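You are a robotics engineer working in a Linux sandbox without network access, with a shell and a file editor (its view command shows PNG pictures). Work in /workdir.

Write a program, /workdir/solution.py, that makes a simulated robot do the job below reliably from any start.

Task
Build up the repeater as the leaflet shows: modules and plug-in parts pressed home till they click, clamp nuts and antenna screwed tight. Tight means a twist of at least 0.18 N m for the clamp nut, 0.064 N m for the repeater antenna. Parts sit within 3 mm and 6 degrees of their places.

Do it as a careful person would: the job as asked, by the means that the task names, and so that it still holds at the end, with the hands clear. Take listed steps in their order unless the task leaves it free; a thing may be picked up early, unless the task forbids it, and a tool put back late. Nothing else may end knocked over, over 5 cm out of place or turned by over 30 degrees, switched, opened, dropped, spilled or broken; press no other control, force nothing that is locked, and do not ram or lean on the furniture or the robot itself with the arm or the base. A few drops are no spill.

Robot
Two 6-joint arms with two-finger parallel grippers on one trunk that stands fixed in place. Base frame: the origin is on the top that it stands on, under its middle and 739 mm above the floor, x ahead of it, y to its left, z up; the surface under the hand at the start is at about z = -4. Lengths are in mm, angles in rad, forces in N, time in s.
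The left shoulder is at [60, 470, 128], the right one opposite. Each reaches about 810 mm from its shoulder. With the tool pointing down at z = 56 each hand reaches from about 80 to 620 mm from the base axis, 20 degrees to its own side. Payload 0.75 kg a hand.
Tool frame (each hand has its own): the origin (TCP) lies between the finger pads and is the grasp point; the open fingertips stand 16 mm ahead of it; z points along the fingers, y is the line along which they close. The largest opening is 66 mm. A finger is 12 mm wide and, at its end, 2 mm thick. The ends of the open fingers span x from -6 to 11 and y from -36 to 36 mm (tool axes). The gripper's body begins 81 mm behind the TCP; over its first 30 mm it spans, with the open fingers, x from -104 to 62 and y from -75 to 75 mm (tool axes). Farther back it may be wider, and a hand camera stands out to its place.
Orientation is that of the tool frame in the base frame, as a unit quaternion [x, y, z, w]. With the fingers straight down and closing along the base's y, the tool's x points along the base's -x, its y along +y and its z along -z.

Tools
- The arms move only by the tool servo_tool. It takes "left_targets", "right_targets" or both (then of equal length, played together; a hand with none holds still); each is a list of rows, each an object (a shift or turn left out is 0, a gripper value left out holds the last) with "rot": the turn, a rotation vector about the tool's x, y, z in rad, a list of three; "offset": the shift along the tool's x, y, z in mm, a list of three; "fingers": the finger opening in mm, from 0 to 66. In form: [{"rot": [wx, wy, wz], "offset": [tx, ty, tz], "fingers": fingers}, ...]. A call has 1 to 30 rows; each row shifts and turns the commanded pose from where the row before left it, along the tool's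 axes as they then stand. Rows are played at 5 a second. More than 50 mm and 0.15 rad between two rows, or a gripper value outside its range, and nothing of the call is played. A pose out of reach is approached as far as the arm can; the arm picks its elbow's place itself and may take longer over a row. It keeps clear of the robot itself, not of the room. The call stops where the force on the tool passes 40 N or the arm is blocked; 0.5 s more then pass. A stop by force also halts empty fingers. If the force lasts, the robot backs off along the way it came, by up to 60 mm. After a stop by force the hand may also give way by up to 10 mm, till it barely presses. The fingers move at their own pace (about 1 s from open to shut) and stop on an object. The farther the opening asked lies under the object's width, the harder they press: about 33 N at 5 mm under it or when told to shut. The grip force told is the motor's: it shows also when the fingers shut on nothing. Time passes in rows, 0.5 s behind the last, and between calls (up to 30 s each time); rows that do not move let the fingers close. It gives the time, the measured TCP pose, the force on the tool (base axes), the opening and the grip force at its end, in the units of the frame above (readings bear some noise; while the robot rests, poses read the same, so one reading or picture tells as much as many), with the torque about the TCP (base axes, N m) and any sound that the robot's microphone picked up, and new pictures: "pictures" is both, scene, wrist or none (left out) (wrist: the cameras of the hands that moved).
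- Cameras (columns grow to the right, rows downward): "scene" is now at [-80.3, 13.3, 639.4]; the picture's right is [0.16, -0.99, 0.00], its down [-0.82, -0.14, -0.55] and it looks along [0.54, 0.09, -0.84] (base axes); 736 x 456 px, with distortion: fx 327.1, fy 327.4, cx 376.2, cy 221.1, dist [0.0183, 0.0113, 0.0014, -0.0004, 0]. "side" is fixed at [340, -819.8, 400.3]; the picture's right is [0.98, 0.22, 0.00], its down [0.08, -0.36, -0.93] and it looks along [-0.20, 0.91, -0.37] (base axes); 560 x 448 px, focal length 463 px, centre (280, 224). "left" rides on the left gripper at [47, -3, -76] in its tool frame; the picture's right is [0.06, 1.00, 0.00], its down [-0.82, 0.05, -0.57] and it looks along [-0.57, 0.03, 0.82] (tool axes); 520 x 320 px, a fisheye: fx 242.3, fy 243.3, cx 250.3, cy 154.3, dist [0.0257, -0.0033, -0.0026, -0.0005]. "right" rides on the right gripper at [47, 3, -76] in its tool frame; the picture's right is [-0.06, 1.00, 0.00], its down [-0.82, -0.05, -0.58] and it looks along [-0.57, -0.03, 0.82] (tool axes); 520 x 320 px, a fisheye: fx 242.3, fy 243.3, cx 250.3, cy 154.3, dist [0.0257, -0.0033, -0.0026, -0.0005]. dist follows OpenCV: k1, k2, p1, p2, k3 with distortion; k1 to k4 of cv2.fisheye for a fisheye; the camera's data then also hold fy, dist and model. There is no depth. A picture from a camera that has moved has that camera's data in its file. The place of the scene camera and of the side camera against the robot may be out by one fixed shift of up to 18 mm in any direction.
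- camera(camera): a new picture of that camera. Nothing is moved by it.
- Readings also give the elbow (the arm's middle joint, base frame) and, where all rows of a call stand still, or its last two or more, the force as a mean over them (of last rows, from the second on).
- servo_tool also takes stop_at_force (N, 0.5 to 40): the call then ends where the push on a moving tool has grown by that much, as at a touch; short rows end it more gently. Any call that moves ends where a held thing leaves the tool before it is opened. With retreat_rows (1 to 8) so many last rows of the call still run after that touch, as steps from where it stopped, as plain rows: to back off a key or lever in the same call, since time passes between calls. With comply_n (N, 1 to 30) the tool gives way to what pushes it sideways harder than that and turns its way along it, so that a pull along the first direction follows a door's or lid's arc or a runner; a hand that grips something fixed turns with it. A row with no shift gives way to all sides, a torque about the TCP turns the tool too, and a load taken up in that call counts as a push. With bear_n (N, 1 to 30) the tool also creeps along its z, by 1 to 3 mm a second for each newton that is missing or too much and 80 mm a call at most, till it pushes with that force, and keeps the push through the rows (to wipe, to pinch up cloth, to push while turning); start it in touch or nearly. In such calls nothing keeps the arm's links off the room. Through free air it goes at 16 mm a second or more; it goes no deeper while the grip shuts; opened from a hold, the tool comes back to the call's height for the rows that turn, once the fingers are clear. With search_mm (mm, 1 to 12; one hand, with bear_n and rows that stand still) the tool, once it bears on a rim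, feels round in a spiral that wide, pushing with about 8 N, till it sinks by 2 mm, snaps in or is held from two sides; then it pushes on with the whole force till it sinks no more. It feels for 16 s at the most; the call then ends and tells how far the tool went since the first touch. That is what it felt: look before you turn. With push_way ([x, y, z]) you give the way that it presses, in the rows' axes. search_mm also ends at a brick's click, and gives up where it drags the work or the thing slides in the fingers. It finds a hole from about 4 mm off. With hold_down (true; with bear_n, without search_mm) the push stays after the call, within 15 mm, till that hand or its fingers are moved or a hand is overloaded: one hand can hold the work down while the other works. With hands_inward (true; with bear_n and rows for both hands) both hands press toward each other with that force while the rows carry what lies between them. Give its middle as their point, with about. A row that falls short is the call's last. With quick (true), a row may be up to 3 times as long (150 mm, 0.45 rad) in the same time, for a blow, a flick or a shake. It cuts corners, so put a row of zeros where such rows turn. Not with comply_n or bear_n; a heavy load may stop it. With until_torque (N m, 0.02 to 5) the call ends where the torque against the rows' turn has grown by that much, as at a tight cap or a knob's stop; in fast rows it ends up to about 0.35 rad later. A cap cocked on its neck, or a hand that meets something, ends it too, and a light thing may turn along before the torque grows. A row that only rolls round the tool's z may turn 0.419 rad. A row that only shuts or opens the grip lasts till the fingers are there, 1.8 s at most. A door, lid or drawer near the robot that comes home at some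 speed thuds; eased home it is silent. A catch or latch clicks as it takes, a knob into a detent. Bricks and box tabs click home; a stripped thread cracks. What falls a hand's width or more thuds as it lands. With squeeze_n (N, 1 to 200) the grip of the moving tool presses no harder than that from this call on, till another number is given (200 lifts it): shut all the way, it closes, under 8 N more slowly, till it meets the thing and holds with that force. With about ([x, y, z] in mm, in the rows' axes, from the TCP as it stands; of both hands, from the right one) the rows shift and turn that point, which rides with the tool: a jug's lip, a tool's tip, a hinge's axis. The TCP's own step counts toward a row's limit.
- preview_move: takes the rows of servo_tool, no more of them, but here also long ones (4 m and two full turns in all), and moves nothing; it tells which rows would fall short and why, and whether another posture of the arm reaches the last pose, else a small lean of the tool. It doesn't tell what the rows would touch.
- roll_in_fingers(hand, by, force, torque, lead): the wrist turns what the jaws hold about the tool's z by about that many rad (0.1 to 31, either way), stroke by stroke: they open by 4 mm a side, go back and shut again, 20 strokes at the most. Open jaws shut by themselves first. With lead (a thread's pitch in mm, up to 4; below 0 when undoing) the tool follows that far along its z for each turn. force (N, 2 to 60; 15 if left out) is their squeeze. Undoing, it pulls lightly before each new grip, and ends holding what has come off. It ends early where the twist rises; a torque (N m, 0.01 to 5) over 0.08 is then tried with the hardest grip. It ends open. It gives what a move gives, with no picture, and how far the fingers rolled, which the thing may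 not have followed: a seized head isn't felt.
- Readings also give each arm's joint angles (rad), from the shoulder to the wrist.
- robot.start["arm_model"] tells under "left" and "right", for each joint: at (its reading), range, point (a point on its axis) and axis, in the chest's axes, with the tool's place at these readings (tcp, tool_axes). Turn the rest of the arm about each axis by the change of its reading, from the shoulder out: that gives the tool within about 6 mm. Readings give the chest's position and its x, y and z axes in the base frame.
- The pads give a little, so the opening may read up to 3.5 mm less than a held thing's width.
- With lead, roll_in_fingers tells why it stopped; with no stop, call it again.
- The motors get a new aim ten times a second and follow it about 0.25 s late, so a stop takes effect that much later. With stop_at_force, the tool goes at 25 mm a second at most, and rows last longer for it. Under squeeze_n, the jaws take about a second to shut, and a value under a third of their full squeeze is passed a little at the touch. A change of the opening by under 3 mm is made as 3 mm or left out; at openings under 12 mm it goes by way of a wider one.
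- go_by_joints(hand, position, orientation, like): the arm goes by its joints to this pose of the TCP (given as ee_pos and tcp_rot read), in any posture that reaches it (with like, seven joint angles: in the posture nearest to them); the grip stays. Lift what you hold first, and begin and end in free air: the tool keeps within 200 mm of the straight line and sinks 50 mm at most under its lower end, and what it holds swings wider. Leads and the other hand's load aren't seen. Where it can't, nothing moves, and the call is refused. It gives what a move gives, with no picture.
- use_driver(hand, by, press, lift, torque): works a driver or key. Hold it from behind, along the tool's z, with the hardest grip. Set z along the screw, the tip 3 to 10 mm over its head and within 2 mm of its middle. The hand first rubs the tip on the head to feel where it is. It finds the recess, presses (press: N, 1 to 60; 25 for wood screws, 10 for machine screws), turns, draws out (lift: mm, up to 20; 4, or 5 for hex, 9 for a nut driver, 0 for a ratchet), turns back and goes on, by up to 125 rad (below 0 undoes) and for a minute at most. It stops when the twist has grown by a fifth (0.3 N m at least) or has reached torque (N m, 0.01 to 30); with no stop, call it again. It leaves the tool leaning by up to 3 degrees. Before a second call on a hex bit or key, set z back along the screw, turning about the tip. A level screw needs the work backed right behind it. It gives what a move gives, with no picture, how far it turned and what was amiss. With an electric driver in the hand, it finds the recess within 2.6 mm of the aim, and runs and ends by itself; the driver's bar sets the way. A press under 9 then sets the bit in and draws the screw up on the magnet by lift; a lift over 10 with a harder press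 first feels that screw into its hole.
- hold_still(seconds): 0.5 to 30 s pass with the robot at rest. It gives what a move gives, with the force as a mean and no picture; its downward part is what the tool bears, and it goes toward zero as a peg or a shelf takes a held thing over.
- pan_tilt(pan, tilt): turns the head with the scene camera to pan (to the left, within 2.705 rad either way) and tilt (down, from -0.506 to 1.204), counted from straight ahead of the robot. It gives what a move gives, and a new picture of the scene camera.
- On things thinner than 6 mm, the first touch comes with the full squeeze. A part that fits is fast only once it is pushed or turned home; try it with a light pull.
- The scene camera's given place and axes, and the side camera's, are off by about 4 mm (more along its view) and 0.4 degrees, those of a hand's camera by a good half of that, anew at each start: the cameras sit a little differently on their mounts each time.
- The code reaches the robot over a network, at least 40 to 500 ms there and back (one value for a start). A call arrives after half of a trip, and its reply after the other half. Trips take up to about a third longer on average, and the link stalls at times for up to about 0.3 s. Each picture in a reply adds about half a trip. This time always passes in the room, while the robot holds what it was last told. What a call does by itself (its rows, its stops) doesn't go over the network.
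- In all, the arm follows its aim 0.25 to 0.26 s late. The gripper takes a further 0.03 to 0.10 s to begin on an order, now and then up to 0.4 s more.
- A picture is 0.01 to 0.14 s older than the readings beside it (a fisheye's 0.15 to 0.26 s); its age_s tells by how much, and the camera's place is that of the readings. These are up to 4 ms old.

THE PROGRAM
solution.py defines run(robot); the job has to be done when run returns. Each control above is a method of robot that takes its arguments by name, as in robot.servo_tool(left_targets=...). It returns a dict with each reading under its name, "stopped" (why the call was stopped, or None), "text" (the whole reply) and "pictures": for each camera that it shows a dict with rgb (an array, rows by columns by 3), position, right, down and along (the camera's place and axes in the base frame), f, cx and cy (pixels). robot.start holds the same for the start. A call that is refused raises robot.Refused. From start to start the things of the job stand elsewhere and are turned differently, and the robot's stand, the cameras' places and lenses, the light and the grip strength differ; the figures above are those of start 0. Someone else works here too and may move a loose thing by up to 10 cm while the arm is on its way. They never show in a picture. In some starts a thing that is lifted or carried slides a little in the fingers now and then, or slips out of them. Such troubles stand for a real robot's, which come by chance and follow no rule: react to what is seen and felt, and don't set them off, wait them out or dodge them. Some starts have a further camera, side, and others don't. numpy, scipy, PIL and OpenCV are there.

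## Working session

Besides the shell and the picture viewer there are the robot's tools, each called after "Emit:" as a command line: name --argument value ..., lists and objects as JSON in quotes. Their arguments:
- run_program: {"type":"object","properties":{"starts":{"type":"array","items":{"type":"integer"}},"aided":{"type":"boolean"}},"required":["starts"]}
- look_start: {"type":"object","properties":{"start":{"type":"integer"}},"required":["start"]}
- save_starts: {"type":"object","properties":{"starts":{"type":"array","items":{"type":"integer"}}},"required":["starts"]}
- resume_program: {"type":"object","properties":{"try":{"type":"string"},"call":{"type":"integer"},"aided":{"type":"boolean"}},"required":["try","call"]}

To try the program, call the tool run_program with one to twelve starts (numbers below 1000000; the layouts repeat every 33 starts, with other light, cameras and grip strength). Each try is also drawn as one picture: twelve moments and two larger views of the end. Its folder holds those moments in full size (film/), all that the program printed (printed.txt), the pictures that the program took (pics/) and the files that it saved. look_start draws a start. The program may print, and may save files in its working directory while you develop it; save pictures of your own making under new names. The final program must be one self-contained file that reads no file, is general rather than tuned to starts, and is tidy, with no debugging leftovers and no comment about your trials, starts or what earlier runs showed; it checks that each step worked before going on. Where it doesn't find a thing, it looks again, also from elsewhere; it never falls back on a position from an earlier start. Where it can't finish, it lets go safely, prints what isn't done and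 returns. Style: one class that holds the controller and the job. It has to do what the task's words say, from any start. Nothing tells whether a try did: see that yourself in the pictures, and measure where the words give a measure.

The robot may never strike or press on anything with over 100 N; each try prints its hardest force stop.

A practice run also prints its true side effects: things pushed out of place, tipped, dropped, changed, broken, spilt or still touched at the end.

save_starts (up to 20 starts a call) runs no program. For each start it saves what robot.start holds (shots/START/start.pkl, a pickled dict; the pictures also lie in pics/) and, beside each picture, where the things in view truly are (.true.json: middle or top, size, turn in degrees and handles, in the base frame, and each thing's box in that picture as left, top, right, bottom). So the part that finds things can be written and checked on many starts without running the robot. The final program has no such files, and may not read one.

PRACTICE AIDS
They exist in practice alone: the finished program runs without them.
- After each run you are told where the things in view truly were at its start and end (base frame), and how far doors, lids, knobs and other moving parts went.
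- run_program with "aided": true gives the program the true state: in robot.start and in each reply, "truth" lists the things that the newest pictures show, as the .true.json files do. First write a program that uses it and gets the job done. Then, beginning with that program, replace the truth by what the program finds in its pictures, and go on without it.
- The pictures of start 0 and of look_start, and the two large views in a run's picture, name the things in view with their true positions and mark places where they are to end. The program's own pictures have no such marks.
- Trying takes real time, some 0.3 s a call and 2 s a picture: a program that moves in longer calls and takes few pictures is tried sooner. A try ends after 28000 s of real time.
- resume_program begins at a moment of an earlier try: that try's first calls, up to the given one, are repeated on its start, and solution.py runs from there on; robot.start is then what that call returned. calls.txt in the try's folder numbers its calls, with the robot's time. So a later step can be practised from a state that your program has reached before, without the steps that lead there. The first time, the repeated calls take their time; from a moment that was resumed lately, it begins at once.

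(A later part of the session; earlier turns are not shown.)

```bash
cd /workdir && wc -l src/*
```

```text
    15 src/p0_head.py
    84 src/p1_geometry.py
   120 src/p2_arm.py
   367 src/p3_vision.py
    60 src/p4_things.py
   163 src/p5_kit.py
   199 src/p5b_find.py
   330 src/p6_class.py
   137 src/p6b_search.py
   119 src/p7_plan.py
   255 src/p8_handle.py
    87 src/p9_job.py
  1936 total
```

```bash
cd /workdir && cat src/p0_head* src/p1_geometry* src/p2_arm*
```

```text
"""Builds up the repeater as its leaflet shows.

Every thing is found by fitting the edges of a model of it to the pictures.
The same fits calibrate the arms and tell how a part sits in the fingers.
Lengths are in mm, angles in rad, forces in N; poses are 4 x 4 matrices.
"""
import itertools
from types import SimpleNamespace as Record

import cv2
import numpy as np
from scipy import ndimage
from scipy.sparse import csgraph
from scipy.spatial.transform import Rotation


# ---------------------------------------------------------------- geometry

DEG = np.pi / 180
EX, EY, EZ = np.eye(3)


def unit(v):
    return v / (np.linalg.norm(v, axis=-1, keepdims=True) + 1e-12)


def dot(a, b):
    return (a * b).sum(-1)


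def norm(v):
    return np.linalg.norm(v, axis=-1)


def wrap(angle, period=2 * np.pi):
    return (angle + period / 2) % period - period / 2


def shift(x=0.0, y=0.0, z=0.0):
    """A pose, or an array of them, that is shifted and not turned."""
    pose = np.zeros(np.broadcast(x, y, z).shape + (4, 4)) + np.eye(4)
    pose[..., 0, 3], pose[..., 1, 3], pose[..., 2, 3] = x, y, z
    return pose


def turn(axis, angle):
    """A pose, or an array of them, that is turned about the axis "x", "y" or "z"."""
    i, j = {"x": (1, 2), "y": (2, 0), "z": (0, 1)}[axis]
    pose = np.zeros(np.shape(angle) + (4, 4)) + np.eye(4)
    pose[..., i, i] = pose[..., j, j] = np.cos(angle)
    pose[..., j, i], pose[..., i, j] = np.sin(angle), -np.sin(angle)
    return pose


def pose_of(position, axes):
    pose = np.eye(4)
    pose[:3, :3], pose[:3, 3] = axes, position
    return pose


def inverse(pose):
    return np.linalg.inv(pose)


def motion(step):
    """The pose for a shift and a rotation vector, six numbers in all."""
    return pose_of(step[:3], cv2.Rodrigues(np.array(step[3:6], float))[0])


def step_of(pose):
    """The inverse of motion()."""
    return np.r_[pose[:3, 3], Rotation.from_matrix(pose[:3, :3]).as_rotvec()]


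def nudged(pose, step):
    """The pose shifted and turned about its own origin, in the outer axes."""
    return pose_of(pose[:3, 3] + step[:3], motion(step)[:3, :3] @ pose[:3, :3])


def difference(pose, origin):
    """The step for which nudged(origin, step) is the pose."""
    return step_of(pose_of(pose[:3, 3] - origin[:3, 3], pose[:3, :3] @ origin[:3, :3].T))


def between(start, end, stride, swing=0.1):
    """Poses on the straight way from one pose to another, without the first."""
    step = difference(end, start)
    count = int(max(norm(step[:3]) / stride, norm(step[3:]) / swing)) + 1
    return np.array([nudged(start, step * (k + 1) / count) for k in range(count)])


def place(pose, points):
    """Points of a frame, or of each of an array of frames, in the outer frame."""
    offset = pose[..., :3, 3] if np.ndim(points) == 1 else pose[..., None, :3, 3]
    return np.asarray(points) @ np.swapaxes(pose[..., :3, :3], -1, -2) + offset


def heading(vector):
    return np.arctan2(vector[..., 1], vector[..., 0])

# ---------------------------------------------------------------- the arms

SHOULDERS = {"left": np.array([60, 470, 128.0]), "right": np.array([60, -470, 128.0])}
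HANDS = list(SHOULDERS)
ELBOW_OFFSET, UPPER_ARM, FOREARM, HAND_LENGTH = 59.55, 300.0, 300.0, 199.75
JOINTS_LOW = np.array([-2.2, -1.5, 0.42, -2.95, 0.3, -2.97])
JOINTS_HIGH = np.array([2.2, 1.17, 2.85, 2.95, 2.15, 2.97])
PARKED = np.array([0, -0.85, 1.9, 0, 1.7, 0])
STIFFNESS = np.array([100, 245, 335, 91, 205, 20]) * 1e3
# A joint trails its aim by this much, and by a share of its sag.
FRICTION, FRICTION_SHARE = np.array([2.2, 3.3, 3.2, 1.5, 2.7, 2.5]) * 1e-3, 0.53


def arm_frames(hand, joints):
    """The poses of the upper arm, the forearm and the tool."""
    q = np.moveaxis(joints, -1, 0)
    upper = shift(*SHOULDERS[hand]) @ turn("z", q[0]) @ turn("y", q[1])
    fore = upper @ shift(ELBOW_OFFSET, 0, UPPER_ARM) @ turn("y", q[2] - np.pi / 2)
    wrist = fore @ shift(FOREARM) @ turn("x", q[3]) @ turn("y", q[4]) @ turn("x", q[5])
    return upper, fore, wrist @ shift(HAND_LENGTH) @ turn("y", np.pi / 2)


def tool_at(hand, joints):
    return arm_frames(hand, joints)[2]


def joints_for(hand, pose):
    """The joint angles for tool poses; the elbow is out of its range where they are too far."""
    axes = (pose @ turn("y", -np.pi / 2))[..., :3, :3]
    wrist = pose[..., :3, 3] - HAND_LENGTH * axes[..., 0] - SHOULDERS[hand]
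    out, up, span, link = norm(wrist[..., :2]), wrist[..., 2], norm(wrist), np.hypot(ELBOW_OFFSET, UPPER_ARM)
    lean = np.arctan2(out, up) - np.arccos(np.clip((link ** 2 + span ** 2 - FOREARM ** 2) / (2 * link * span), -1, 1))
    bend = np.arctan2(out - link * np.sin(lean), up - link * np.cos(lean)) % (2 * np.pi)
    shoulder = lean - np.arctan2(ELBOW_OFFSET, UPPER_ARM)
    m = (turn("y", np.pi / 2 - bend) @ turn("z", -heading(wrist)))[..., :3, :3] @ axes
    return np.stack([heading(wrist), shoulder, bend - shoulder, np.arctan2(m[..., 1, 0], -m[..., 2, 0]),
                     np.arccos(np.clip(m[..., 0, 0], -1, 1)), np.arctan2(m[..., 0, 1], m[..., 0, 2])], -1)


def leaned(hand, pose):
    """The tool pose, leaned about the fingertips as little as brings it well within reach."""
    pivot = shift(*place(pose, FINGER_TIP)) @ turn("z", heading(pose[:3, 3] - SHOULDERS[hand]))
    poses = pivot @ turn("y", -np.arange(0, 0.4, 0.004)) @ inverse(pivot) @ pose
    return poses[np.argmax(joints_for(hand, poses)[:, 2] > JOINTS_LOW[2] + 0.08)]


def sag_of(hand, joints, push):
    """How far the soft joints give under the arm's weight, while the fingertips push down with a force."""
    _, fore, tool = arm_frames(hand, joints + 1e-5 * np.eye(7, 6))
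    energy = 12.2 * fore[:, 2, 3] + 2660 * fore[:, 2, 0] + 580 * tool[:, 2, 2] - push * place(tool, FINGER_TIP)[:, 2]
    return (energy[6] - energy[:6]) / 1e-5 / STIFFNESS


def joint_room(joints):
    """How far the joint that is nearest to the end of its range is from it."""
    return np.minimum(joints - JOINTS_LOW, JOINTS_HIGH - joints).min(-1)


def rows_for(change):
    """How many rows a change of the joint angles takes."""
    change = abs(change)
    return np.maximum.reduce([change.sum(-1) / 0.19, change.max(-1) / 0.11, change[..., :3].sum(-1) / 0.09])


def joint_path(start, end):
    """Joint angles from start to end, without the first, in steps that make one row each."""
    return np.linspace(start, end, int(rows_for(end - start)) + 2)[1:]


# Cross-sections of a finger: z, least x, greatest x, and its inner and outer face beyond the opening.
FINGER = np.array([(-75, -25, 24, 7, 21), (-50, -25, 28, 6.5, 21), (-40, -21.5, 23, 5.5, 20),
                   (-14, -12, 16.5, 3, 13), (16.4, -1.1, 8.6, 0, 2.3)])
HAND_CAMERA = np.array([47, 0, -76])
FINGER_TIP, PAD = np.array([3.75, 0, 16.4]), np.array([3.5, 0, 11])
# Balls (x, y, z, radius) that hold the gripper's body, its cameras and the forearm, with room to spare.
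HAND_BALLS = np.array([(x, y, -97, 24) for x in (-12, 12) for y in (-64, -32, 0, 32, 64)]
                      + [(50, 0, -89, 20), (-84, -10, -112, 34), (-84, 10, -112, 34), (-40, -22, -122, 30),
                         (-40, 22, -122, 30), (0, 0, -135, 42), (0, 0, -168, 42), (0, 0, -200, 45)])
FOREARM_BALLS = np.array([(x, 0, 0, 48) for x in range(0, 280, 45)])


def finger_corners(width, levels):
    """The corners of both fingers' cross-sections, by finger, level and corner."""
    low, high, inner, outer = (np.interp(levels, FINGER[:, 0], FINGER[:, k]) for k in range(1, 5))
    return np.array([[np.c_[x, side * (width / 2 + y), levels] for x in (low, high) for y in (inner, outer)]
                     for side in (-1, 1)]).swapaxes(1, 2)


def finger_balls(width):
    corners = finger_corners(width, np.array([16.4, 12, 7, 1, -6, -14, -22, -31, -40, -50, -62, -75]))
    points = np.concatenate([corners, corners[:, :, 1::2].mean(2, keepdims=True)], 2).reshape(-1, 3)
    return np.c_[points, (16.4 - points[:, 2]) * 0.04]


def balls_at(pose, balls):
    centres = place(pose, balls[:, :3])
    return np.concatenate([centres, 0 * centres[..., :1] + balls[:, 3:]], -1)


def clearance(balls, bodies, cap=30.0):
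    """For each set of balls its least distance, up to the cap, from the (model, pose) bodies."""
    flat = balls.reshape(-1, 4)
    gaps = np.full(len(flat), cap)
    if not len(flat):
        return np.zeros(balls.shape[:-2])
    low, high = (flat[:, :3] - flat[:, 3:] - cap).T.copy(), (flat[:, :3] + flat[:, 3:] + cap).T.copy()
    least, most = low.min(1), high.max(1)
    for shape, pose in bodies:
        for box in shape.boxes:
            middle, half = place(pose, (box[0] + box[1]) / 2), (box[1] - box[0]) / 2
            reach = abs(pose[:3, :3]) @ half
            if (least > middle + reach).any() or (most < middle - reach).any():
                continue
            near = np.flatnonzero(low[2] < middle[2] + reach[2])
            for k in (0, 1):
                near = near[(low[k, near] < middle[k] + reach[k]) & (high[k, near] > middle[k] - reach[k])]
            out = abs((flat[near, :3] - middle) @ pose[:3, :3]) - half
            gaps[near] = np.minimum(gaps[near], norm(np.maximum(out, 0)) + np.minimum(out.max(1), 0) - flat[near, 3])
    return gaps.reshape(balls.shape[:-1]).min(-1)
```

```bash
cd /workdir && cat dev/build.py dev/spy.py dev/x1.py dev/ed.py dev/lg.sh
```

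```text
# build.py [tail.py]: writes solution.py = src/* (+ a dev tail)
import glob,sys
def text(): return ''.join(open(f).read() for f in sorted(glob.glob('/workdir/src/p*.py')))
if __name__=='__main__':
    t=text()
    for f in sys.argv[1:]: t+='\n\n'+open(f).read()
    compile(t,'solution.py','exec');open('/workdir/solution.py','w').write(t);print(len(t.split('\n')),'lines')
# ---- dev instrumentation
exec(open('/workdir/dev/tools.py').read())
SPY=Record(job=None,n=0,f=None,ctx='')
def say(*a): SPY.job.robot.say(*[np.round(x,1) if isinstance(x,np.ndarray) and x.size>2 else x for x in a])
def keep(tag,**k):
    if SPY.f is None:SPY.f=open('spy.pkl','wb');os.makedirs('ov',exist_ok=True)
    j=SPY.job;pickle.dump((tag,j.robot.n,dict(k,parts=[(p.pose,p.seated) for p in j.parts],state=j.state)),SPY.f);SPY.f.flush()
def overlay(tag,sights):
    os.makedirs('ov',exist_ok=True);cv2.imwrite(f'ov/{SPY.job.robot.n:04d}_{tag.replace(" ","_")}.jpg',draw(sights,2,text=f'{os.getcwd().split("start")[-1]}#{SPY.job.robot.n} {tag}'),[1,80])
def B(p,T=None): return place(inverse(SPY.job.bench()),place(p.pose if T is None else T,p.middle)).round()
def _wrap():
    global refit,recognise,fit,find_grip
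    r0,c0,f0,h0=refit,recognise,fit,find_grip
    D=lambda part,a,b:step_of(inverse(a@shift(*part.middle))@b@shift(*part.middle))*U
    def fit(*a,**k):
        r=f0(*a,**k);SPY.fit=r;return r
    def refit(views,part,pose,spread,hiders=(),tries=2):
        r=r0(views,part,pose,spread,hiders,tries);who=sys._getframe(1).f_code.co_name;view=views[-1]
        if who not in('<genexpr>','<listcomp>','best_of','recognise','find_grip','check_neighbours','find_seat'):
            say(f' {who} {r.share:.2f}/{r.sought.sum():.0f}',D(part,pose,r.pose) if who=='pick' else step_of(inverse(SPY.job.chassis()@part.seat)@r.pose)*U)
            overlay(who,[sight_of(view,part.model,r.pose,hiders=hiders)]);keep(who,view=slim(view),name=part.name,pose=pose,out=r.pose,spread=spread)
        elif who=='find_seat' and r.share<.7:say(f' host {r.share:.2f}/{r.sought.sum():.0f}',D(part,pose,r.pose))
        elif who=='check_neighbours' and r.share<.55 and r.sought[0]>20:say(f' neighbour {part.name} {r.share:.2f}/{r.sought.sum():.0f}')
        return r
    def find_grip(view,part,tool,grip,expected):
        r,sl=h0(view,part,tool,grip,expected);d=D(part,tool@grip,r.pose);say(f' {"SLID" if sl else "grip"} {r.share:.2f}/{r.sought.sum():.0f}',d)
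        overlay('grip',[sight_of(view,part.model,r.pose)]);keep('grip',view=slim(view),name=part.name,tool=tool,grip=grip,expected=expected,out=r.pose);return r,sl
    def recognise(views,part,feet,reach,hiders=(),guesses=()):
        r=c0(views,part,feet,reach,hiders,guesses);view=views[-1]
        if sys._getframe(1).f_code.co_name=='inspect':
            say(f' inspect {part.name} {view.hand} {r.belief:.2f}',r.sure,B(part,r.pose),r.pose[2,:3],r.shares.round(2).tolist());overlay('rec',[sight_of(view,part.model,r.pose,hiders=hiders)])
            keep('rec',view=slim(view),looks=len(views),name=part.name,feet=feet,reach=reach,out=r.pose,guesses=guesses)
        else:SPY.tried.setdefault(part.name,[]).append(r)
        return r
    J=RepeaterJob;g0=J.register
    def register(s,view,*a,**k):
        p=view.pose;ok=g0(s,view,*a,**k);r=SPY.fit
        say(' register',ok if r.sought.sum()>70 else 'True-few',r.shares.round(2).tolist(),r.sought.round().tolist(),difference(view.pose,p)*U,s.state[28:]*[1,1,57.3]);return ok
    J.register=register
    s0=J.search
    def search(s,parts,views):
        SPY.tried={};keep('search',views=[slim(v) for v in views],name=[p.name for p in parts],a=[p.ruled_out for p in parts]);old=[p.pose for p in parts];s0(s,parts,views)
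        for p,o in zip(parts,old):
            if len(parts)==1 or o is None or p.pose is None or norm(B(p)-B(p,o))>15:say(' found' if len(parts)>1 else 'SEARCH',p.name,None if p.pose is None else B(p),' '.join(f'{r.belief:.2f}'[1:]+'*'*(r.pose is p.pose) for r in SPY.tried.get(p.name,[])))
    J.search=search
    p0=J.plan
    def plan(s,part,*a,**k):
        snapshot(s);m=p0(s,part,*a,**k)
        if m is None:return say('NOPLAN',part.name)
        tl=lambda T:np.degrees(np.arccos(-T[2,2]))*np.sign(T[2,0]+1e-6);end=s.chassis()@part.seat@m.twin if m.stop is None else m.stop
        say(f'PLAN {part.name} {m.hand} w{m.width:.0f} c{m.cost:.1f} g{part.grasps.costs[m.index]:.1f} {tl(part.pose@m.grasp):.0f}>{tl(end@m.grasp):.0f}','seat' if m.stop is None else B(part,m.stop));return m
    J.plan=plan
    def tell(name):
        f=getattr(J,name)
        def g(s,*a,**k):
            say('CALL',name);r=f(s,*a,**k)
            if name=='plan_drag':say(' way',r.hand,r.way,r.pose[2,:3])
            return r
        setattr(J,name,g)
    for name in('plan_drag','lay_down','survey'):tell(name)
    f1=J.fingers
    def fingers(s,hand,w,**k):
        T=s.tool(hand);f1(s,hand,w,**k)
        if sys._getframe(1).f_code.co_name!='stroke':say(f' fingers {w:.0f} ->',s.opening(hand),'off',difference(T,tool_at(hand,s.goals[hand]))[:3],'moved',difference(s.tool(hand),T)[:3],s.reading[hand+'_grasp_force'])
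    J.fingers=fingers
    m0=J.miss
    def miss(s,hand,seat):
        m=m0(s,hand,seat);say('miss',m*U,F(s,hand));return m
    J.miss=miss
    l0=J.glide
    def glide(s,hand,pose,*a,**k):
        l0(s,hand,pose,*a,**k);f=sys._getframe(1)
        if f.f_code.co_name=='push_home':say(' push' if s.held else ' press',hand,k['push'],difference(s.tool(hand),f.f_locals['pose'])[:3],F(s,hand))
        if f.f_code.co_name=='drag':say(' drag',s.lag(hand)[:3],F(s,hand))
    J.glide=glide
    t0=J.settle
    def settle(s,hand):
        if norm(s.lag(hand)[:3])>2.5:say(' settle',s.lag(hand)[:3],F(s,hand))
        t0(s,hand)
    J.settle=settle
    i0=J.install
    def install(s,part):
        snapshot(s);say('BEGIN',part.name);r=i0(s,part);say('DONE' if r is None else 'GAVE UP',part.name);return r
    J.install=install
    def mishap(s,part,t):
        t=t.split('): ')[-1][:42];say('MISHAP',t);print(f'#{s.robot.n}',part.name,t)
    J.mishap=mishap
    k0=J.stroke
    def stroke(s,part,hand,pose,angle,*a,**k):
        r=k0(s,part,hand,pose,angle,*a,**k);say(f' stroke {angle} {k.get("until_torque",0):.2f}',r,SPY.roll[-2]);return r
    J.stroke=stroke;k1=J.roll;SPY.roll=[]
    def roll(s,hand,angle,**k):
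        q=s.joints(hand)[5];g=tool_at(hand,s.goals[hand]);k1(s,hand,angle,**k);SPY.roll.append(f'{s.joints(hand)[5]-q:.2f} {difference(s.tool(hand),g)[:3].round(1)} {F(s,hand)} {s.reading[hand+"_wrist_torque"][2]} {s.opening(hand)} {s.reading[hand+"_grasp_force"]}')
    J.roll=roll
_wrap()
def F(j,h): return np.array(j.reading.get(h+'_mean force') or j.reading[h+'_contact_force'])
def snapshot(j):
    d={k:v for k,v in vars(j).items() if k not in('robot','reading','parts','held','views')};d['parts']=[{k:v for k,v in vars(p).items() if k in('pose','seated')} for p in j.parts]
    d['held']=[p is j.held for p in j.parts];os.makedirs('snap',exist_ok=True);pickle.dump(d,open(f'snap/{j.robot.n}.pkl','wb'))
def run(robot):
    robot=Rec(robot);j=SPY.job=RepeaterJob(robot)
    if RESUME:restore(j,RESUME)
    else:j.find_mounts();j.take_stock()
    for p in j.parts:
        try:
            if not p.seated and j.install(p):
                print('GAVE UP',p.name);j.back_off()
                if p.kind in('module','bar'):break
        except Exception:say('CRASH',traceback.format_exc());print('CRASH',p.name,traceback.format_exc()[-300:]);break
    j.park()
RESUME=None
RESUME=None
def sub(f,a,b,n=1):
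    f='/workdir/'+f if '/' in f else __import__('glob').glob(f'/workdir/src/{f}_*.py')[0]
    t=open(f).read();assert t.count(a)>=1,('missing',a[:60]);assert n==0 or t.count(a)==n,(t.count(a),a[:60]);open(f,'w').write(t.replace(a,b))
def swap(f,name,new):
    """replace def name (function or method) by new text"""
    import re
    f='/workdir/'+f if '/' in f else __import__('glob').glob(f'/workdir/src/{f}_*.py')[0]
    L=open(f).read().split('\n');i=[k for k,l in enumerate(L) if re.match(rf'(    )?def {name}\(',l)];assert len(i)==1,(name,i);i=i[0]
    ind=len(L[i])-len(L[i].lstrip());k=i+1
    while k<len(L) and (not L[k].strip() or len(L[k])-len(L[k].lstrip())>ind):k+=1
    while not L[k-1].strip():k-=1
    new=new.strip('\n').split('\n') if new.strip() else []
    if not new:
        while k<len(L)-1 and not L[k].strip():k+=1
    open(f,'w').write('\n'.join(L[:i]+new+L[k:]))
#!/bin/bash
# lg.sh RUN FROM TO [exclude-regex]
awk -F'[# ]' -v a=$2 -v b=$3 '$2>=a && $2<=b' /workdir/runs/$1/dbg.txt | grep -v -E "${4:-SNAP|register True}" | sed 's/  */ /g;s/\[ /[/g;s/ \]/]/g' | cut -c1-${W:-140}
```

```bash
cd /workdir && cat src/p3_vision* src/p4_things*
```

```text
# ---------------------------------------------------------------- pictures

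PAINTS = {
    "red": (128, 42, 36), "blue": (45, 67, 124), "green": (42, 87, 47), "yellow": (176, 142, 33),
    "orange": (174, 80, 36), "purple": (79, 49, 112), "teal": (42, 113, 112), "pink": (185, 93, 120),
    "brown": (76, 50, 37), "beige": (182, 164, 123), "gold": (176, 150, 102),
    "light": None, "dark": None, "any": None,
}
PAINT_NAMES = list(PAINTS)


def make_view(picture):
    """A picture with its lens and the camera's pose as the robot reads it."""
    left, _, right = np.linalg.svd(np.stack([picture[k] for k in ("right", "down", "along")], 1))
    rgb, fisheye = np.asarray(picture["rgb"], np.float32), picture.get("model") == "fisheye"
    v, u = np.indices(rgb.shape[:2])
    return balanced(Record(
        rgb=rgb, pose=pose_of(picture["position"], left @ right),
        focal=np.array([picture["f"], picture.get("fy", picture["f"])]), centre=np.array([picture["cx"], picture["cy"]]),
        dist=np.array(picture.get("dist", np.zeros(5)), float), fisheye=fisheye, slopes={}, leniency=0.3,
        clear=np.hypot(u - picture["cx"], v - picture["cy"]) * fisheye < 1.09 * picture["f"]))


def balanced(view):
    """Takes the colour cast out of a view, by the grey things on the bench."""
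    pixels = np.argwhere(view.clear[::6, ::6])[:, ::-1] * 6
    colours = view.rgb[pixels[:, 1], pixels[:, 0]]
    colours = colours[(rays_of(view, pixels)[:, 2] < -0.5) & (abs(chroma(colours)) < 0.11)
                      & (colours.min(1) > 65) & (colours.max(1) < 250)]
    cast = np.median(colours / colours.mean(1, keepdims=True), 0) if len(colours) > 40 else 1
    view.rgb = cv2.GaussianBlur(view.rgb / cast, (0, 0), 0.7)
    return view


def project(view, points):
    """Pixels of points that are given in the camera's frame."""
    x, y, z = np.moveaxis(points, -1, 0)
    k = view.dist
    if view.fisheye:
        r = np.hypot(x, y) + 1e-9
        angle = np.minimum(np.arctan2(r, z), 1.6)
        a2 = angle * angle
        gain = angle * (1 + a2 * (k[0] + a2 * (k[1] + a2 * (k[2] + a2 * k[3])))) / r
        u, v = x * gain, y * gain
    else:
        x, y = x / np.maximum(z, 1), y / np.maximum(z, 1)
        r2 = np.minimum(x * x + y * y, 3.5)
        gain = 1 + r2 * (k[0] + r2 * (k[1] + r2 * k[4]))
        u = x * gain + 2 * k[2] * x * y + k[3] * (r2 + 2 * x * x)
        v = y * gain + k[2] * (r2 + 2 * y * y) + 2 * k[3] * x * y
    return np.stack([u, v], -1) * view.focal + view.centre


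def pixels_of(view, points):
    return project(view, place(inverse(view.pose), points))


def rays_of(view, pixels):
    """Directions in the base frame along which pixels look."""
    matrix = np.array([[view.focal[0], 0, view.centre[0]], [0, view.focal[1], view.centre[1]], [0, 0, 1]])
    undistort = cv2.fisheye.undistortPoints if view.fisheye else cv2.undistortPoints
    flat = undistort(np.asarray(pixels, float).reshape(-1, 1, 2), matrix, view.dist).reshape(-1, 2)
    return unit(np.c_[flat, np.ones(len(flat))] @ view.pose[:3, :3].T)


def on_level(view, pixels, height):
    rays = rays_of(view, pixels)
    return view.pose[:3, 3] + rays * (height - view.pose[2, 3]) / np.minimum(rays[:, 2:], -1e-3)


def lookup(image, pixels):
    """Values of the nearest pixels; zero outside the image."""
    u, v = np.rint(pixels[..., 0]).astype(int), np.rint(pixels[..., 1]).astype(int)
    inside = (u >= 2) & (v >= 2) & (u < image.shape[1] - 2) & (v < image.shape[0] - 2)
    return image[v * inside, u * inside] * inside


def sample(image, pixels):
    return cv2.remap(image, pixels.astype(np.float32), None, cv2.INTER_LINEAR, borderMode=cv2.BORDER_REPLICATE)


def chroma(rgb):
    """Hue and saturation as a complex number that shading leaves alone."""
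    r, g, b = np.moveaxis(np.asarray(rgb, np.float32), -1, 0)
    return (r - (g + b) / 2 + 0.866j * (g - b)) / (r + g + b + 25)


def likeness(rgb, paint):
    """Is about one higher on the paint than beside it."""
    if PAINTS[paint] is None:
        return np.log(rgb.mean(-1) + 12) * (-3 if paint == "dark" else 3)
    ratio = chroma(rgb) / chroma(PAINTS[paint])
    return np.clip(1.3 * (ratio.real - 2 * np.maximum(abs(ratio.imag) - 0.1, 0)), 0, 1.2)


# ---------------------------------------------------------------- models

def strokes(start, end, front, back, paint, radius=0.0, spacing=2.5):
    """Samples of an edge that shows while its front face is seen and its back face is not."""
    start, end = np.array(start, float), np.array(end, float)
    length = np.linalg.norm(end - start)
    count = int(np.clip(round(length / spacing), 1, 16))
    points = start + np.outer((np.arange(count) + 0.8) / (count + 0.6), end - start)
    rest = np.r_[unit(end - start), front, back, radius, length / count, PAINT_NAMES.index(paint), 1]
    return np.c_[points, np.tile(rest, (count, 1))]


def model(*pieces):
    """Edges to fit and boxes that fill space, of several pieces together."""
    edges = []
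    for piece in pieces:
        others = [box for other in pieces if other is not piece and piece.boxes for box in other.boxes]
        points, others = piece.edges[:, None, :3], np.reshape(others, (-1, 2, 3))
        edges.append(piece.edges[~((points > others[:, 0] - 0.2) & (points < others[:, 1] + 0.2)).all(2).any(1)])
    boxes = [box for piece in pieces for box in piece.boxes]
    return Record(edges=np.vstack(edges), boxes=boxes, radius=norm(np.abs(boxes).max(1)).max() + 2)


def weighted(piece, weight):
    """The piece, with edges that count more or less than others."""
    piece.edges[:, 15] = weight
    return piece


def mark(corners, paint):
    """A flat patch; its corners run anticlockwise as it is seen."""
    corners = np.array(corners, float)
    normal = unit(np.cross(corners[1] - corners[0], corners[2] - corners[1]))
    return Record(boxes=[], edges=np.vstack(
        [strokes(a, b, normal, -normal, paint, spacing=2) for a, b in zip(corners, np.roll(corners, -1, 0))]))


def oblong(middle, width, height, paint, across=EX, up=EY):
    return mark([middle + i * width / 2 * across + j * height / 2 * up
                 for i, j in ((-1, -1), (1, -1), (1, 1), (-1, 1))], paint)


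def disc(middle, diameter, paint, up=EY):
    count = int(np.clip(diameter * 1.5, 10, 24))
    angles = np.arange(count)[:, None] * 2 * np.pi / count
    return mark(middle + diameter / 2 / np.cos(np.pi / count) * (np.cos(angles) * EX + np.sin(angles) * up), paint)


def solid(low, high):
    return Record(edges=np.zeros((0, 16)), boxes=[np.array([low, high], float)])


def block(width, depth, foot, top, paint, rounding=0.0, x=0.0, y=0.0):
    """A box with rounded edges."""
    middle, half = np.array([x, y, (foot + top) / 2]), np.array([width, depth, top - foot]) / 2
    edges = []
    for front, back in itertools.permutations([EX, EY, EZ, -EX, -EY, -EZ], 2):
        along = np.cross(front, back)
        if along.any():
            centre, reach = middle + (front + back) * (half - rounding), along * (half - rounding)
            edges.append(strokes(centre - reach, centre + reach, front, back, paint, rounding))
    return Record(edges=np.vstack(edges), boxes=[np.array([middle - half, middle + half])])


def rod(diameter, foot, top, paint, x=0.0, y=0.0, taper=0.0):
    """An upright cylinder, narrower by the taper at its top."""
    low, high, radius = np.array([x, y, foot]), np.array([x, y, top]), diameter / 2
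    sides = np.vstack([strokes(a, b, 0 * EX, 0 * EX, paint, radius, 2) for a, b in ((low, high), (high, low))])
    sides[:, 12] -= taper / 2 * (sides[:, 2] - foot) / (top - foot)
    edges = [sides]
    for end, width, facing in ((high, diameter - taper, 1), (low, diameter, -1)):
        near = disc(end, width, paint, facing * EY).edges
        near[:, 9:12] = unit(near[:, :3] - end)
        far = np.c_[near[:, :3], -near[:, 3:6], near[:, 9:12], near[:, 6:9], near[:, 12:]]
        edges += [near, far]
    half = np.array([radius, radius, 0])
    return Record(edges=np.vstack(edges), boxes=[np.array([low - half, high + half])])


def hidden(eye, points, boxes, margin, inside):
    """Which points have a box, grown by the margin, between them and the eye, or else lie inside one if that counts."""
    way = 1 / (eye - points + 1e-9).T
    result = np.zeros(len(points), bool)
    for low, high in boxes:
        near, far = (low - margin - points).T * way, (high + margin - points).T * way
        enter, leave = np.maximum.reduce(list(np.minimum(near, far))), np.minimum.reduce(list(np.maximum(near, far)))
        result |= (enter < leave) & ((leave if inside else enter) > 0) & (enter < 1)
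    return result


def unhidden(eye, points, hiders):
    """Which points the eye sees past the (model, pose) hiders."""
    seen = np.ones(len(points), bool)
    if not len(points):
        return seen
    middle = points.mean(0)
    way, breadth = eye - middle, norm(points - middle).max()
    for shape, pose in hiders:
        offset = pose[:3, 3] - middle
        if norm(offset - way * np.clip(offset @ way / (way @ way), 0, 1)) < breadth + shape.radius:
            into = inverse(pose)
            seen &= ~hidden(place(into, eye), place(into, points), shape.boxes, 1.0, True)
    return seen


def outline(sight):
    """The edge samples of a model that a view shows, and how they move with the model."""
    view, edges = sight.view, sight.model.edges
    pose = inverse(sight.camera) @ sight.pose
    eye = inverse(pose)[:3, 3]
    gaze = unit(edges[:, :3] - eye)
    front, back = dot(gaze, edges[:, 6:9]), dot(gaze, edges[:, 9:12])
    flat = dot(edges[:, 6:9], edges[:, 9:12]) < -0.9
    shown = (front <= np.where(flat, -0.2, 0)) & (back >= 0)
    edges, gaze = edges[shown], gaze[shown]
    outward = unit(np.cross(gaze, edges[:, 3:6]))
    own = edges[:, :3] + outward * edges[:, 12:13]
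    points = place(pose, own)
    pixels = project(view, points)
    keep = lookup(view.clear, pixels) & ~hidden(eye, own, sight.model.boxes, 0.15, False)
    whole = edges[keep, 13].sum()
    keep[keep] = unhidden(sight.camera[:3, 3], place(sight.pose, own[keep]), sight.hiders)
    edges, points, pixels = edges[keep], points[keep], pixels[keep]
    flow = np.stack([project(view, points + 0.01 * axis) - pixels for axis in np.eye(3)], -1) / 0.01
    tangent = np.einsum("nij,nj->ni", flow, edges[:, 3:6] @ pose[:3, :3].T)
    flow = np.concatenate([flow, np.cross((points - pose[:3, 3])[:, None], flow)], -1)
    return Record(pixels=pixels, normals=unit(np.c_[-tangent[:, 1], tangent[:, 0]]), flow=flow,
                  weights=np.minimum(norm(tangent) * edges[:, 13] / 4, 1) * edges[:, 15],
                  paints=edges[:, 14].astype(int), unhidden=edges[:, 13].sum() / (whole + 1e-9))


def find_edges(view, line, reach):
    """How far along its normal each sample's edge lies in the picture, and how clear it is."""
    span = int(np.ceil(reach.max())) + 4
    steps = np.arange(-span, span + 0.1, 0.5)
    colours = sample(view.rgb, line.pixels[:, None] + line.normals[:, None] * steps[:, None])
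    fall = np.zeros(colours.shape[:2])
    for index in np.unique(line.paints):
        level = likeness(colours[line.paints == index], PAINT_NAMES[index])
        drop = level[:, :-6] - level[:, 6:]
        fall[line.paints == index, 3:-3] = abs(drop) if PAINT_NAMES[index] == "any" else drop
    change = norm(np.log((colours[:, :-6] + 12) / (colours[:, 6:] + 12)))
    fall[:, 3:-3] = np.maximum(fall[:, 3:-3], view.leniency * np.tanh(2.5 * change))
    peak = (fall >= np.roll(fall, 1, 1)) & (fall >= np.roll(fall, -1, 1)) & (abs(steps) <= reach[:, None])
    merit = np.where(peak, np.tanh(1.5 * fall) * np.exp(-0.7 * (steps / reach[:, None]) ** 2), 0)
    rows = np.arange(len(merit))
    best = np.clip(merit.argmax(1), 6, len(steps) - 7)
    near = colours[rows[:, None], best[:, None] + np.arange(-6, 7)]
    level = dot(near, (near[:, 3] - near[:, 9])[:, None])
    slope = level[:, :-2] - level[:, 2:]
    top = slope[:, 2:-2].argmax(1) + 2
    before, at, after = (slope[rows, top + k] for k in (-1, 0, 1))
    fine = np.clip(0.5 * (before - after) / np.minimum(before - 2 * at + after, -1e-6), -1, 1)
    clarity = np.clip((fall[rows, best] - 0.12) / 0.35, 0, 1) * (merit[rows, best] > 0)
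    return steps[best] + 0.5 * (top - 5 + fine), clarity


def edge_field(view, paint):
    """For each pixel the direction in which the paint ends nearby, as a complex number."""
    if paint not in view.slopes:
        level = cv2.GaussianBlur(likeness(view.rgb, paint).astype(np.float32), (0, 0), 1.3)
        slope = -(cv2.Sobel(level, -1, 1, 0) + 1j * cv2.Sobel(level, -1, 0, 1))
        view.slopes[paint] = (slope / np.hypot(abs(slope), 0.7) * view.clear).astype(np.complex64)
    return view.slopes[paint]


def agreement(view, line, shifts, skip):
    """How much of an outline lies on edges after each shift of its samples, of which some are skipped."""
    pixels, normals, weights, paints = (a[::skip] for a in (line.pixels, line.normals, line.weights, line.paints))
    score, pixels = np.zeros(len(shifts)), pixels + shifts
    for index in np.unique(paints):
        some = paints == index
        slope = lookup(edge_field(view, PAINT_NAMES[index]), pixels[:, some]) * (normals[some] @ [1, -1j])
        along = abs(slope.real) if PAINT_NAMES[index] == "any" else slope.real
        score += np.maximum(along - abs(slope.imag), 0) @ weights[some] * skip
    return score


def rough_guesses(sights, lines, flows, count):
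    """The likeliest parameters, from a grid along the directions that move the picture most."""
    flow = np.concatenate(flows)
    _, sizes, ways = np.linalg.svd(flow.reshape(-1, flow.shape[-1]) / np.sqrt(len(flow)), full_matrices=False)
    wide = min(int((sizes > 1.6).sum()), 4)
    if not wide:
        return [np.zeros(flow.shape[-1])]
    pitch = max(2.2, (np.prod(5 * sizes[:wide]) / 24000) ** (1 / wide))
    axes = [np.arange(-int(2.6 * size / pitch), int(2.6 * size / pitch) + 1) * pitch for size in sizes[:wide]]
    grid = np.stack(np.meshgrid(*axes), -1).reshape(-1, wide)
    grid = grid[np.linalg.norm(grid / sizes[:wide], axis=1) <= 2.9]
    trials = (grid / sizes[:wide]) @ ways[:wide]
    score, skip = np.zeros(len(trials)), 1 + len(flow) // 170
    for sight, line, flow in zip(sights, lines, flows):
        score += agreement(sight.view, line, np.tensordot(trials, flow[::skip], (1, 2)), skip)
    score = score / (sum(line.weights.sum() for line in lines) + 1e-9) - 0.006 * dot(trials, trials)
    guesses, floor = [], 0.7 * score.max()
    while len(guesses) < count and (not guesses or score.max() > floor):
        best = score.argmax()
        guesses.append(trials[best])
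        score[np.linalg.norm(grid - grid[best], axis=1) < 2.5 * pitch] = -np.inf
    return guesses


def sight_of(view, shape, pose, camera=None, hiders=()):
    """A model at a pose as a view should show it; hiders are (model, pose) pairs."""
    return Record(view=view, model=shape, pose=pose, camera=view.pose if camera is None else camera, hiders=hiders)


def fit(sights_at, spread, tries=3):
    """Finds the parameters for which the sights that sights_at() lists match their pictures.

    The spread tells how far the parameters may be from zero: one deviation for each, or a
    root of their covariance. The share in the result is the part of the edges that was found.
    """
    root = np.diag(spread) if np.ndim(spread) == 1 else np.asarray(spread)
    size = root.shape[1]

    def relative(scaled):
        return [inverse(sight.camera) @ sight.pose for sight in sights_at(root @ scaled)]

    base = relative(np.zeros(size))
    moves = np.stack([[difference(a, b) * 1e3 for a, b in zip(relative(1e-3 * axis), base)]
                      for axis in np.eye(size)], -1)

    def settle(scaled):
        for reach in (6, 4, 3, 2.5, 2.5):
            tolerance = max(0.3 * reach, 0.8)
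            stiffness, pull = np.zeros((size, size)), np.zeros(size)
            found, sought = [], []
            for sight, move in zip(sights_at(root @ scaled), moves):
                line = outline(sight)
                sought.append(line.weights.sum())
                if not len(line.pixels):
                    found.append(0.0)
                    continue
                gaps, clarity = find_edges(sight.view, line, np.full(len(line.pixels), reach))
                slopes = np.einsum("ni,nij->nj", line.normals, line.flow) @ move
                weights = line.weights * clarity / (1 + (gaps / tolerance) ** 2) ** (1 if reach > 3 else 2)
                weights = weights / (0.25 + 0.01 * weights.sum())
                stiffness += slopes.T @ (slopes * weights[:, None])
                pull += slopes.T @ (gaps * weights)
                found.append((line.weights * clarity / (1 + (gaps / 1.2) ** 4)).sum())
            scaled = scaled + np.linalg.solve(stiffness + np.eye(size), pull - scaled)
        found, sought = np.array(found), np.array(sought)
        return Record(x=root @ scaled, cov=root @ np.linalg.inv(stiffness + np.eye(size)) @ root.T,
                      share=found.sum() / (sought.sum() + 1), shares=found / (sought + 1),
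                      found=found, sought=sought, strain=np.linalg.norm(scaled))

    sights = sights_at(np.zeros(len(root)))
    lines = [outline(sight) for sight in sights]
    guesses = [np.zeros(size)]
    if tries and sum(len(line.pixels) for line in lines):
        guesses = rough_guesses(sights, lines, [line.flow @ move for line, move in zip(lines, moves)], tries)
    return max(map(settle, guesses), key=lambda result: result.share - 0.004 * result.strain ** 2)



def plan_of(view, frame, xs, ys):
    """The picture redrawn from above on the frame's xy plane, and where the view has that plane clear."""
    x, y = np.meshgrid(xs, ys)
    points = place(inverse(view.pose) @ frame, np.c_[x.ravel(), y.ravel(), 0 * x.ravel()]).reshape(*x.shape, 3)
    pixels = project(view, points)
    return sample(view.rgb, pixels), lookup(view.clear, pixels) & (points[..., 2] > 0)


def cover(view, hulls, margin):
    """Marks the convex hulls of sets of points, in the camera's frame, as not clear."""
    covered = np.zeros(view.clear.shape, np.uint8)
    for points in hulls:
        cv2.fillConvexPoly(covered, cv2.convexHull(np.rint(project(view, points)).astype(np.int32)), 1)
    view.clear &= cv2.dilate(covered, cv2.getStructuringElement(cv2.MORPH_ELLIPSE, (2 * margin + 1,) * 2)) == 0
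    view.slopes.clear()

# ---------------------------------------------------------------- the bench and the kit
# The bench's frame and the chassis's lie on the table under the chassis: x to the right, y to the rear.

def at(x, y, z):
    return np.array([x, y, z], float)


BAYS = {"red": -78, "blue": -26, "green": 26, "yellow": 78}
BAY_FLOOR, CHASSIS_TOP, MODULE_TOP, STUD_TOP = 12.0, 40.0, 72.0, 88.3
POST_X, POST_Y, BAR_REST = 116.0, 46.0, 12.0
SOCKET = at(117.8, -50.1, 50.5)
TRAY_AT = at(300, 10, 18)


def chassis_model():
    pieces = [solid((-136, y - 7, 0), (136, y + 7, CHASSIS_TOP - 0.6)) for y in (-68.5, 67.5)]
    ribs = np.r_[-136, np.add.outer(list(BAYS.values()), (-16.8, 16.8)).ravel(), 136]
    pieces += [solid((a, -75, 0), (b, 75, CHASSIS_TOP - 0.6)) for a, b in ribs.reshape(-1, 2)]
    for paint, x in BAYS.items():
        pieces += [oblong(at(x, -0.9, CHASSIS_TOP - 0.5), 33.7, 122.1, "dark"), oblong(at(x, 0, 13), 8.5, 60.5, "light"),
                   oblong(at(x, -75.6, 32.5), 32.4, 9.1, paint, up=EZ)]
    for x in (-POST_X, POST_X):
        pieces += [disc(at(x, POST_Y, MODULE_TOP + 0.3), 14.1, "light"),
                   solid((x - 6, POST_Y - 6, 0), (x + 6, POST_Y + 6, MODULE_TOP)),
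                   solid((x - 2.3, POST_Y - 2.3, 0), (x + 2.3, POST_Y + 2.3, STUD_TOP))]
    return model(*pieces, disc(SOCKET, 18.2, "light"), solid(SOCKET - (8, 8, 12), SOCKET + (8, 8, 0)),
                 solid(SOCKET - (2.5, 2.5, 0), SOCKET + (2.5, 2.5, 9)), solid((-136, -75, 0), (136, 75, BAY_FLOOR - 0.5)))


def tray_model():
    pieces = [oblong(TRAY_AT, 240, 209.8, "light"), solid(TRAY_AT - (120, 105, 18), TRAY_AT + (120, 105, 0))]
    pieces += [disc(TRAY_AT + (x + dx, -80.1, 0), 6.7, "dark") for x in (-90, -30, 30) for dx in (-17, 17)]
    pieces += [oblong(TRAY_AT + (x, -27, 0), 14.1, 7, "dark") for x in (-90, -30, 30, 90)]
    return model(*pieces, *(oblong(TRAY_AT + (x, 26, 0), 22.2, 5, "dark") for x in (-90, -30)))


def fingers_model(width):
    """The edges of the fingers that their own camera sees against what lies behind."""
    edges = []
    for ends in ([(14.84, 15, -14), (8.58, 2.53, 16.37)], [(8.58, 0, 16.37), (-1.09, 0, 16.38)],
                 [(-1.09, 0, 16.38), (-17.57, 4.48, -30)]):
        ends = np.array(ends) + width / 2 * EY
        edges += [strokes(*pair, 0 * EX, 0 * EX, "dark", spacing=1.5) for pair in (ends, ends[::-1] * (1, -1, 1))]
    return Record(edges=np.vstack(edges), boxes=[])


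CHASSIS, TRAY = chassis_model(), tray_model()
BAR_PAD = model(solid((-88, -16, -BAR_REST), (88, 16, -1)))
TABLE = model(solid((-1500, -1500, -100), (1500, 1500, 0)))
ROOM = model(solid((-800, -900, 0), (-600, 500, 900)), solid((-800, 362, 0), (1500, 600, 900)))
OTHER_KIT = model(solid((485, -48, 0), (730, 92, 22)), solid((485, -85, 15), (730, 115, 50)),
                  solid((640, -90, 0), (730, 110, 90)), solid((715, -150, 0), (1400, 400, 330)))
LEAFLET = model(solid((-215, 0, -120), (215, 300, 0)))
LEAFLET_AT = shift(0, 152, 0) @ turn("x", 56 * DEG)
STAND = model(solid((-50, -50, 0), (50, 50, 60)), solid((-25, -58, 0), (25, 58, 45)), solid((-58, -25, 0), (58, 25, 45)),
              solid((-200, -30, 0), (28, 30, 200)), solid((-250, -60, 200), (0, 60, 720)),
              *(solid((-200, y - 104, 0), (60, y + 104, 80)) for y in (-470, 470)))
ARM_BASE = model(*(solid((-x, -y, -20), (x, y, z)) for x, y, z in ((104, 43, 80), (43, 104, 80), (58, 24, 200), (24, 58, 200))))
ARM_BASES = [(ARM_BASE, shift(*shoulder[:2]) @ turn("z", angle)) for shoulder in SHOULDERS.values() for angle in (0, np.pi / 4)]
```

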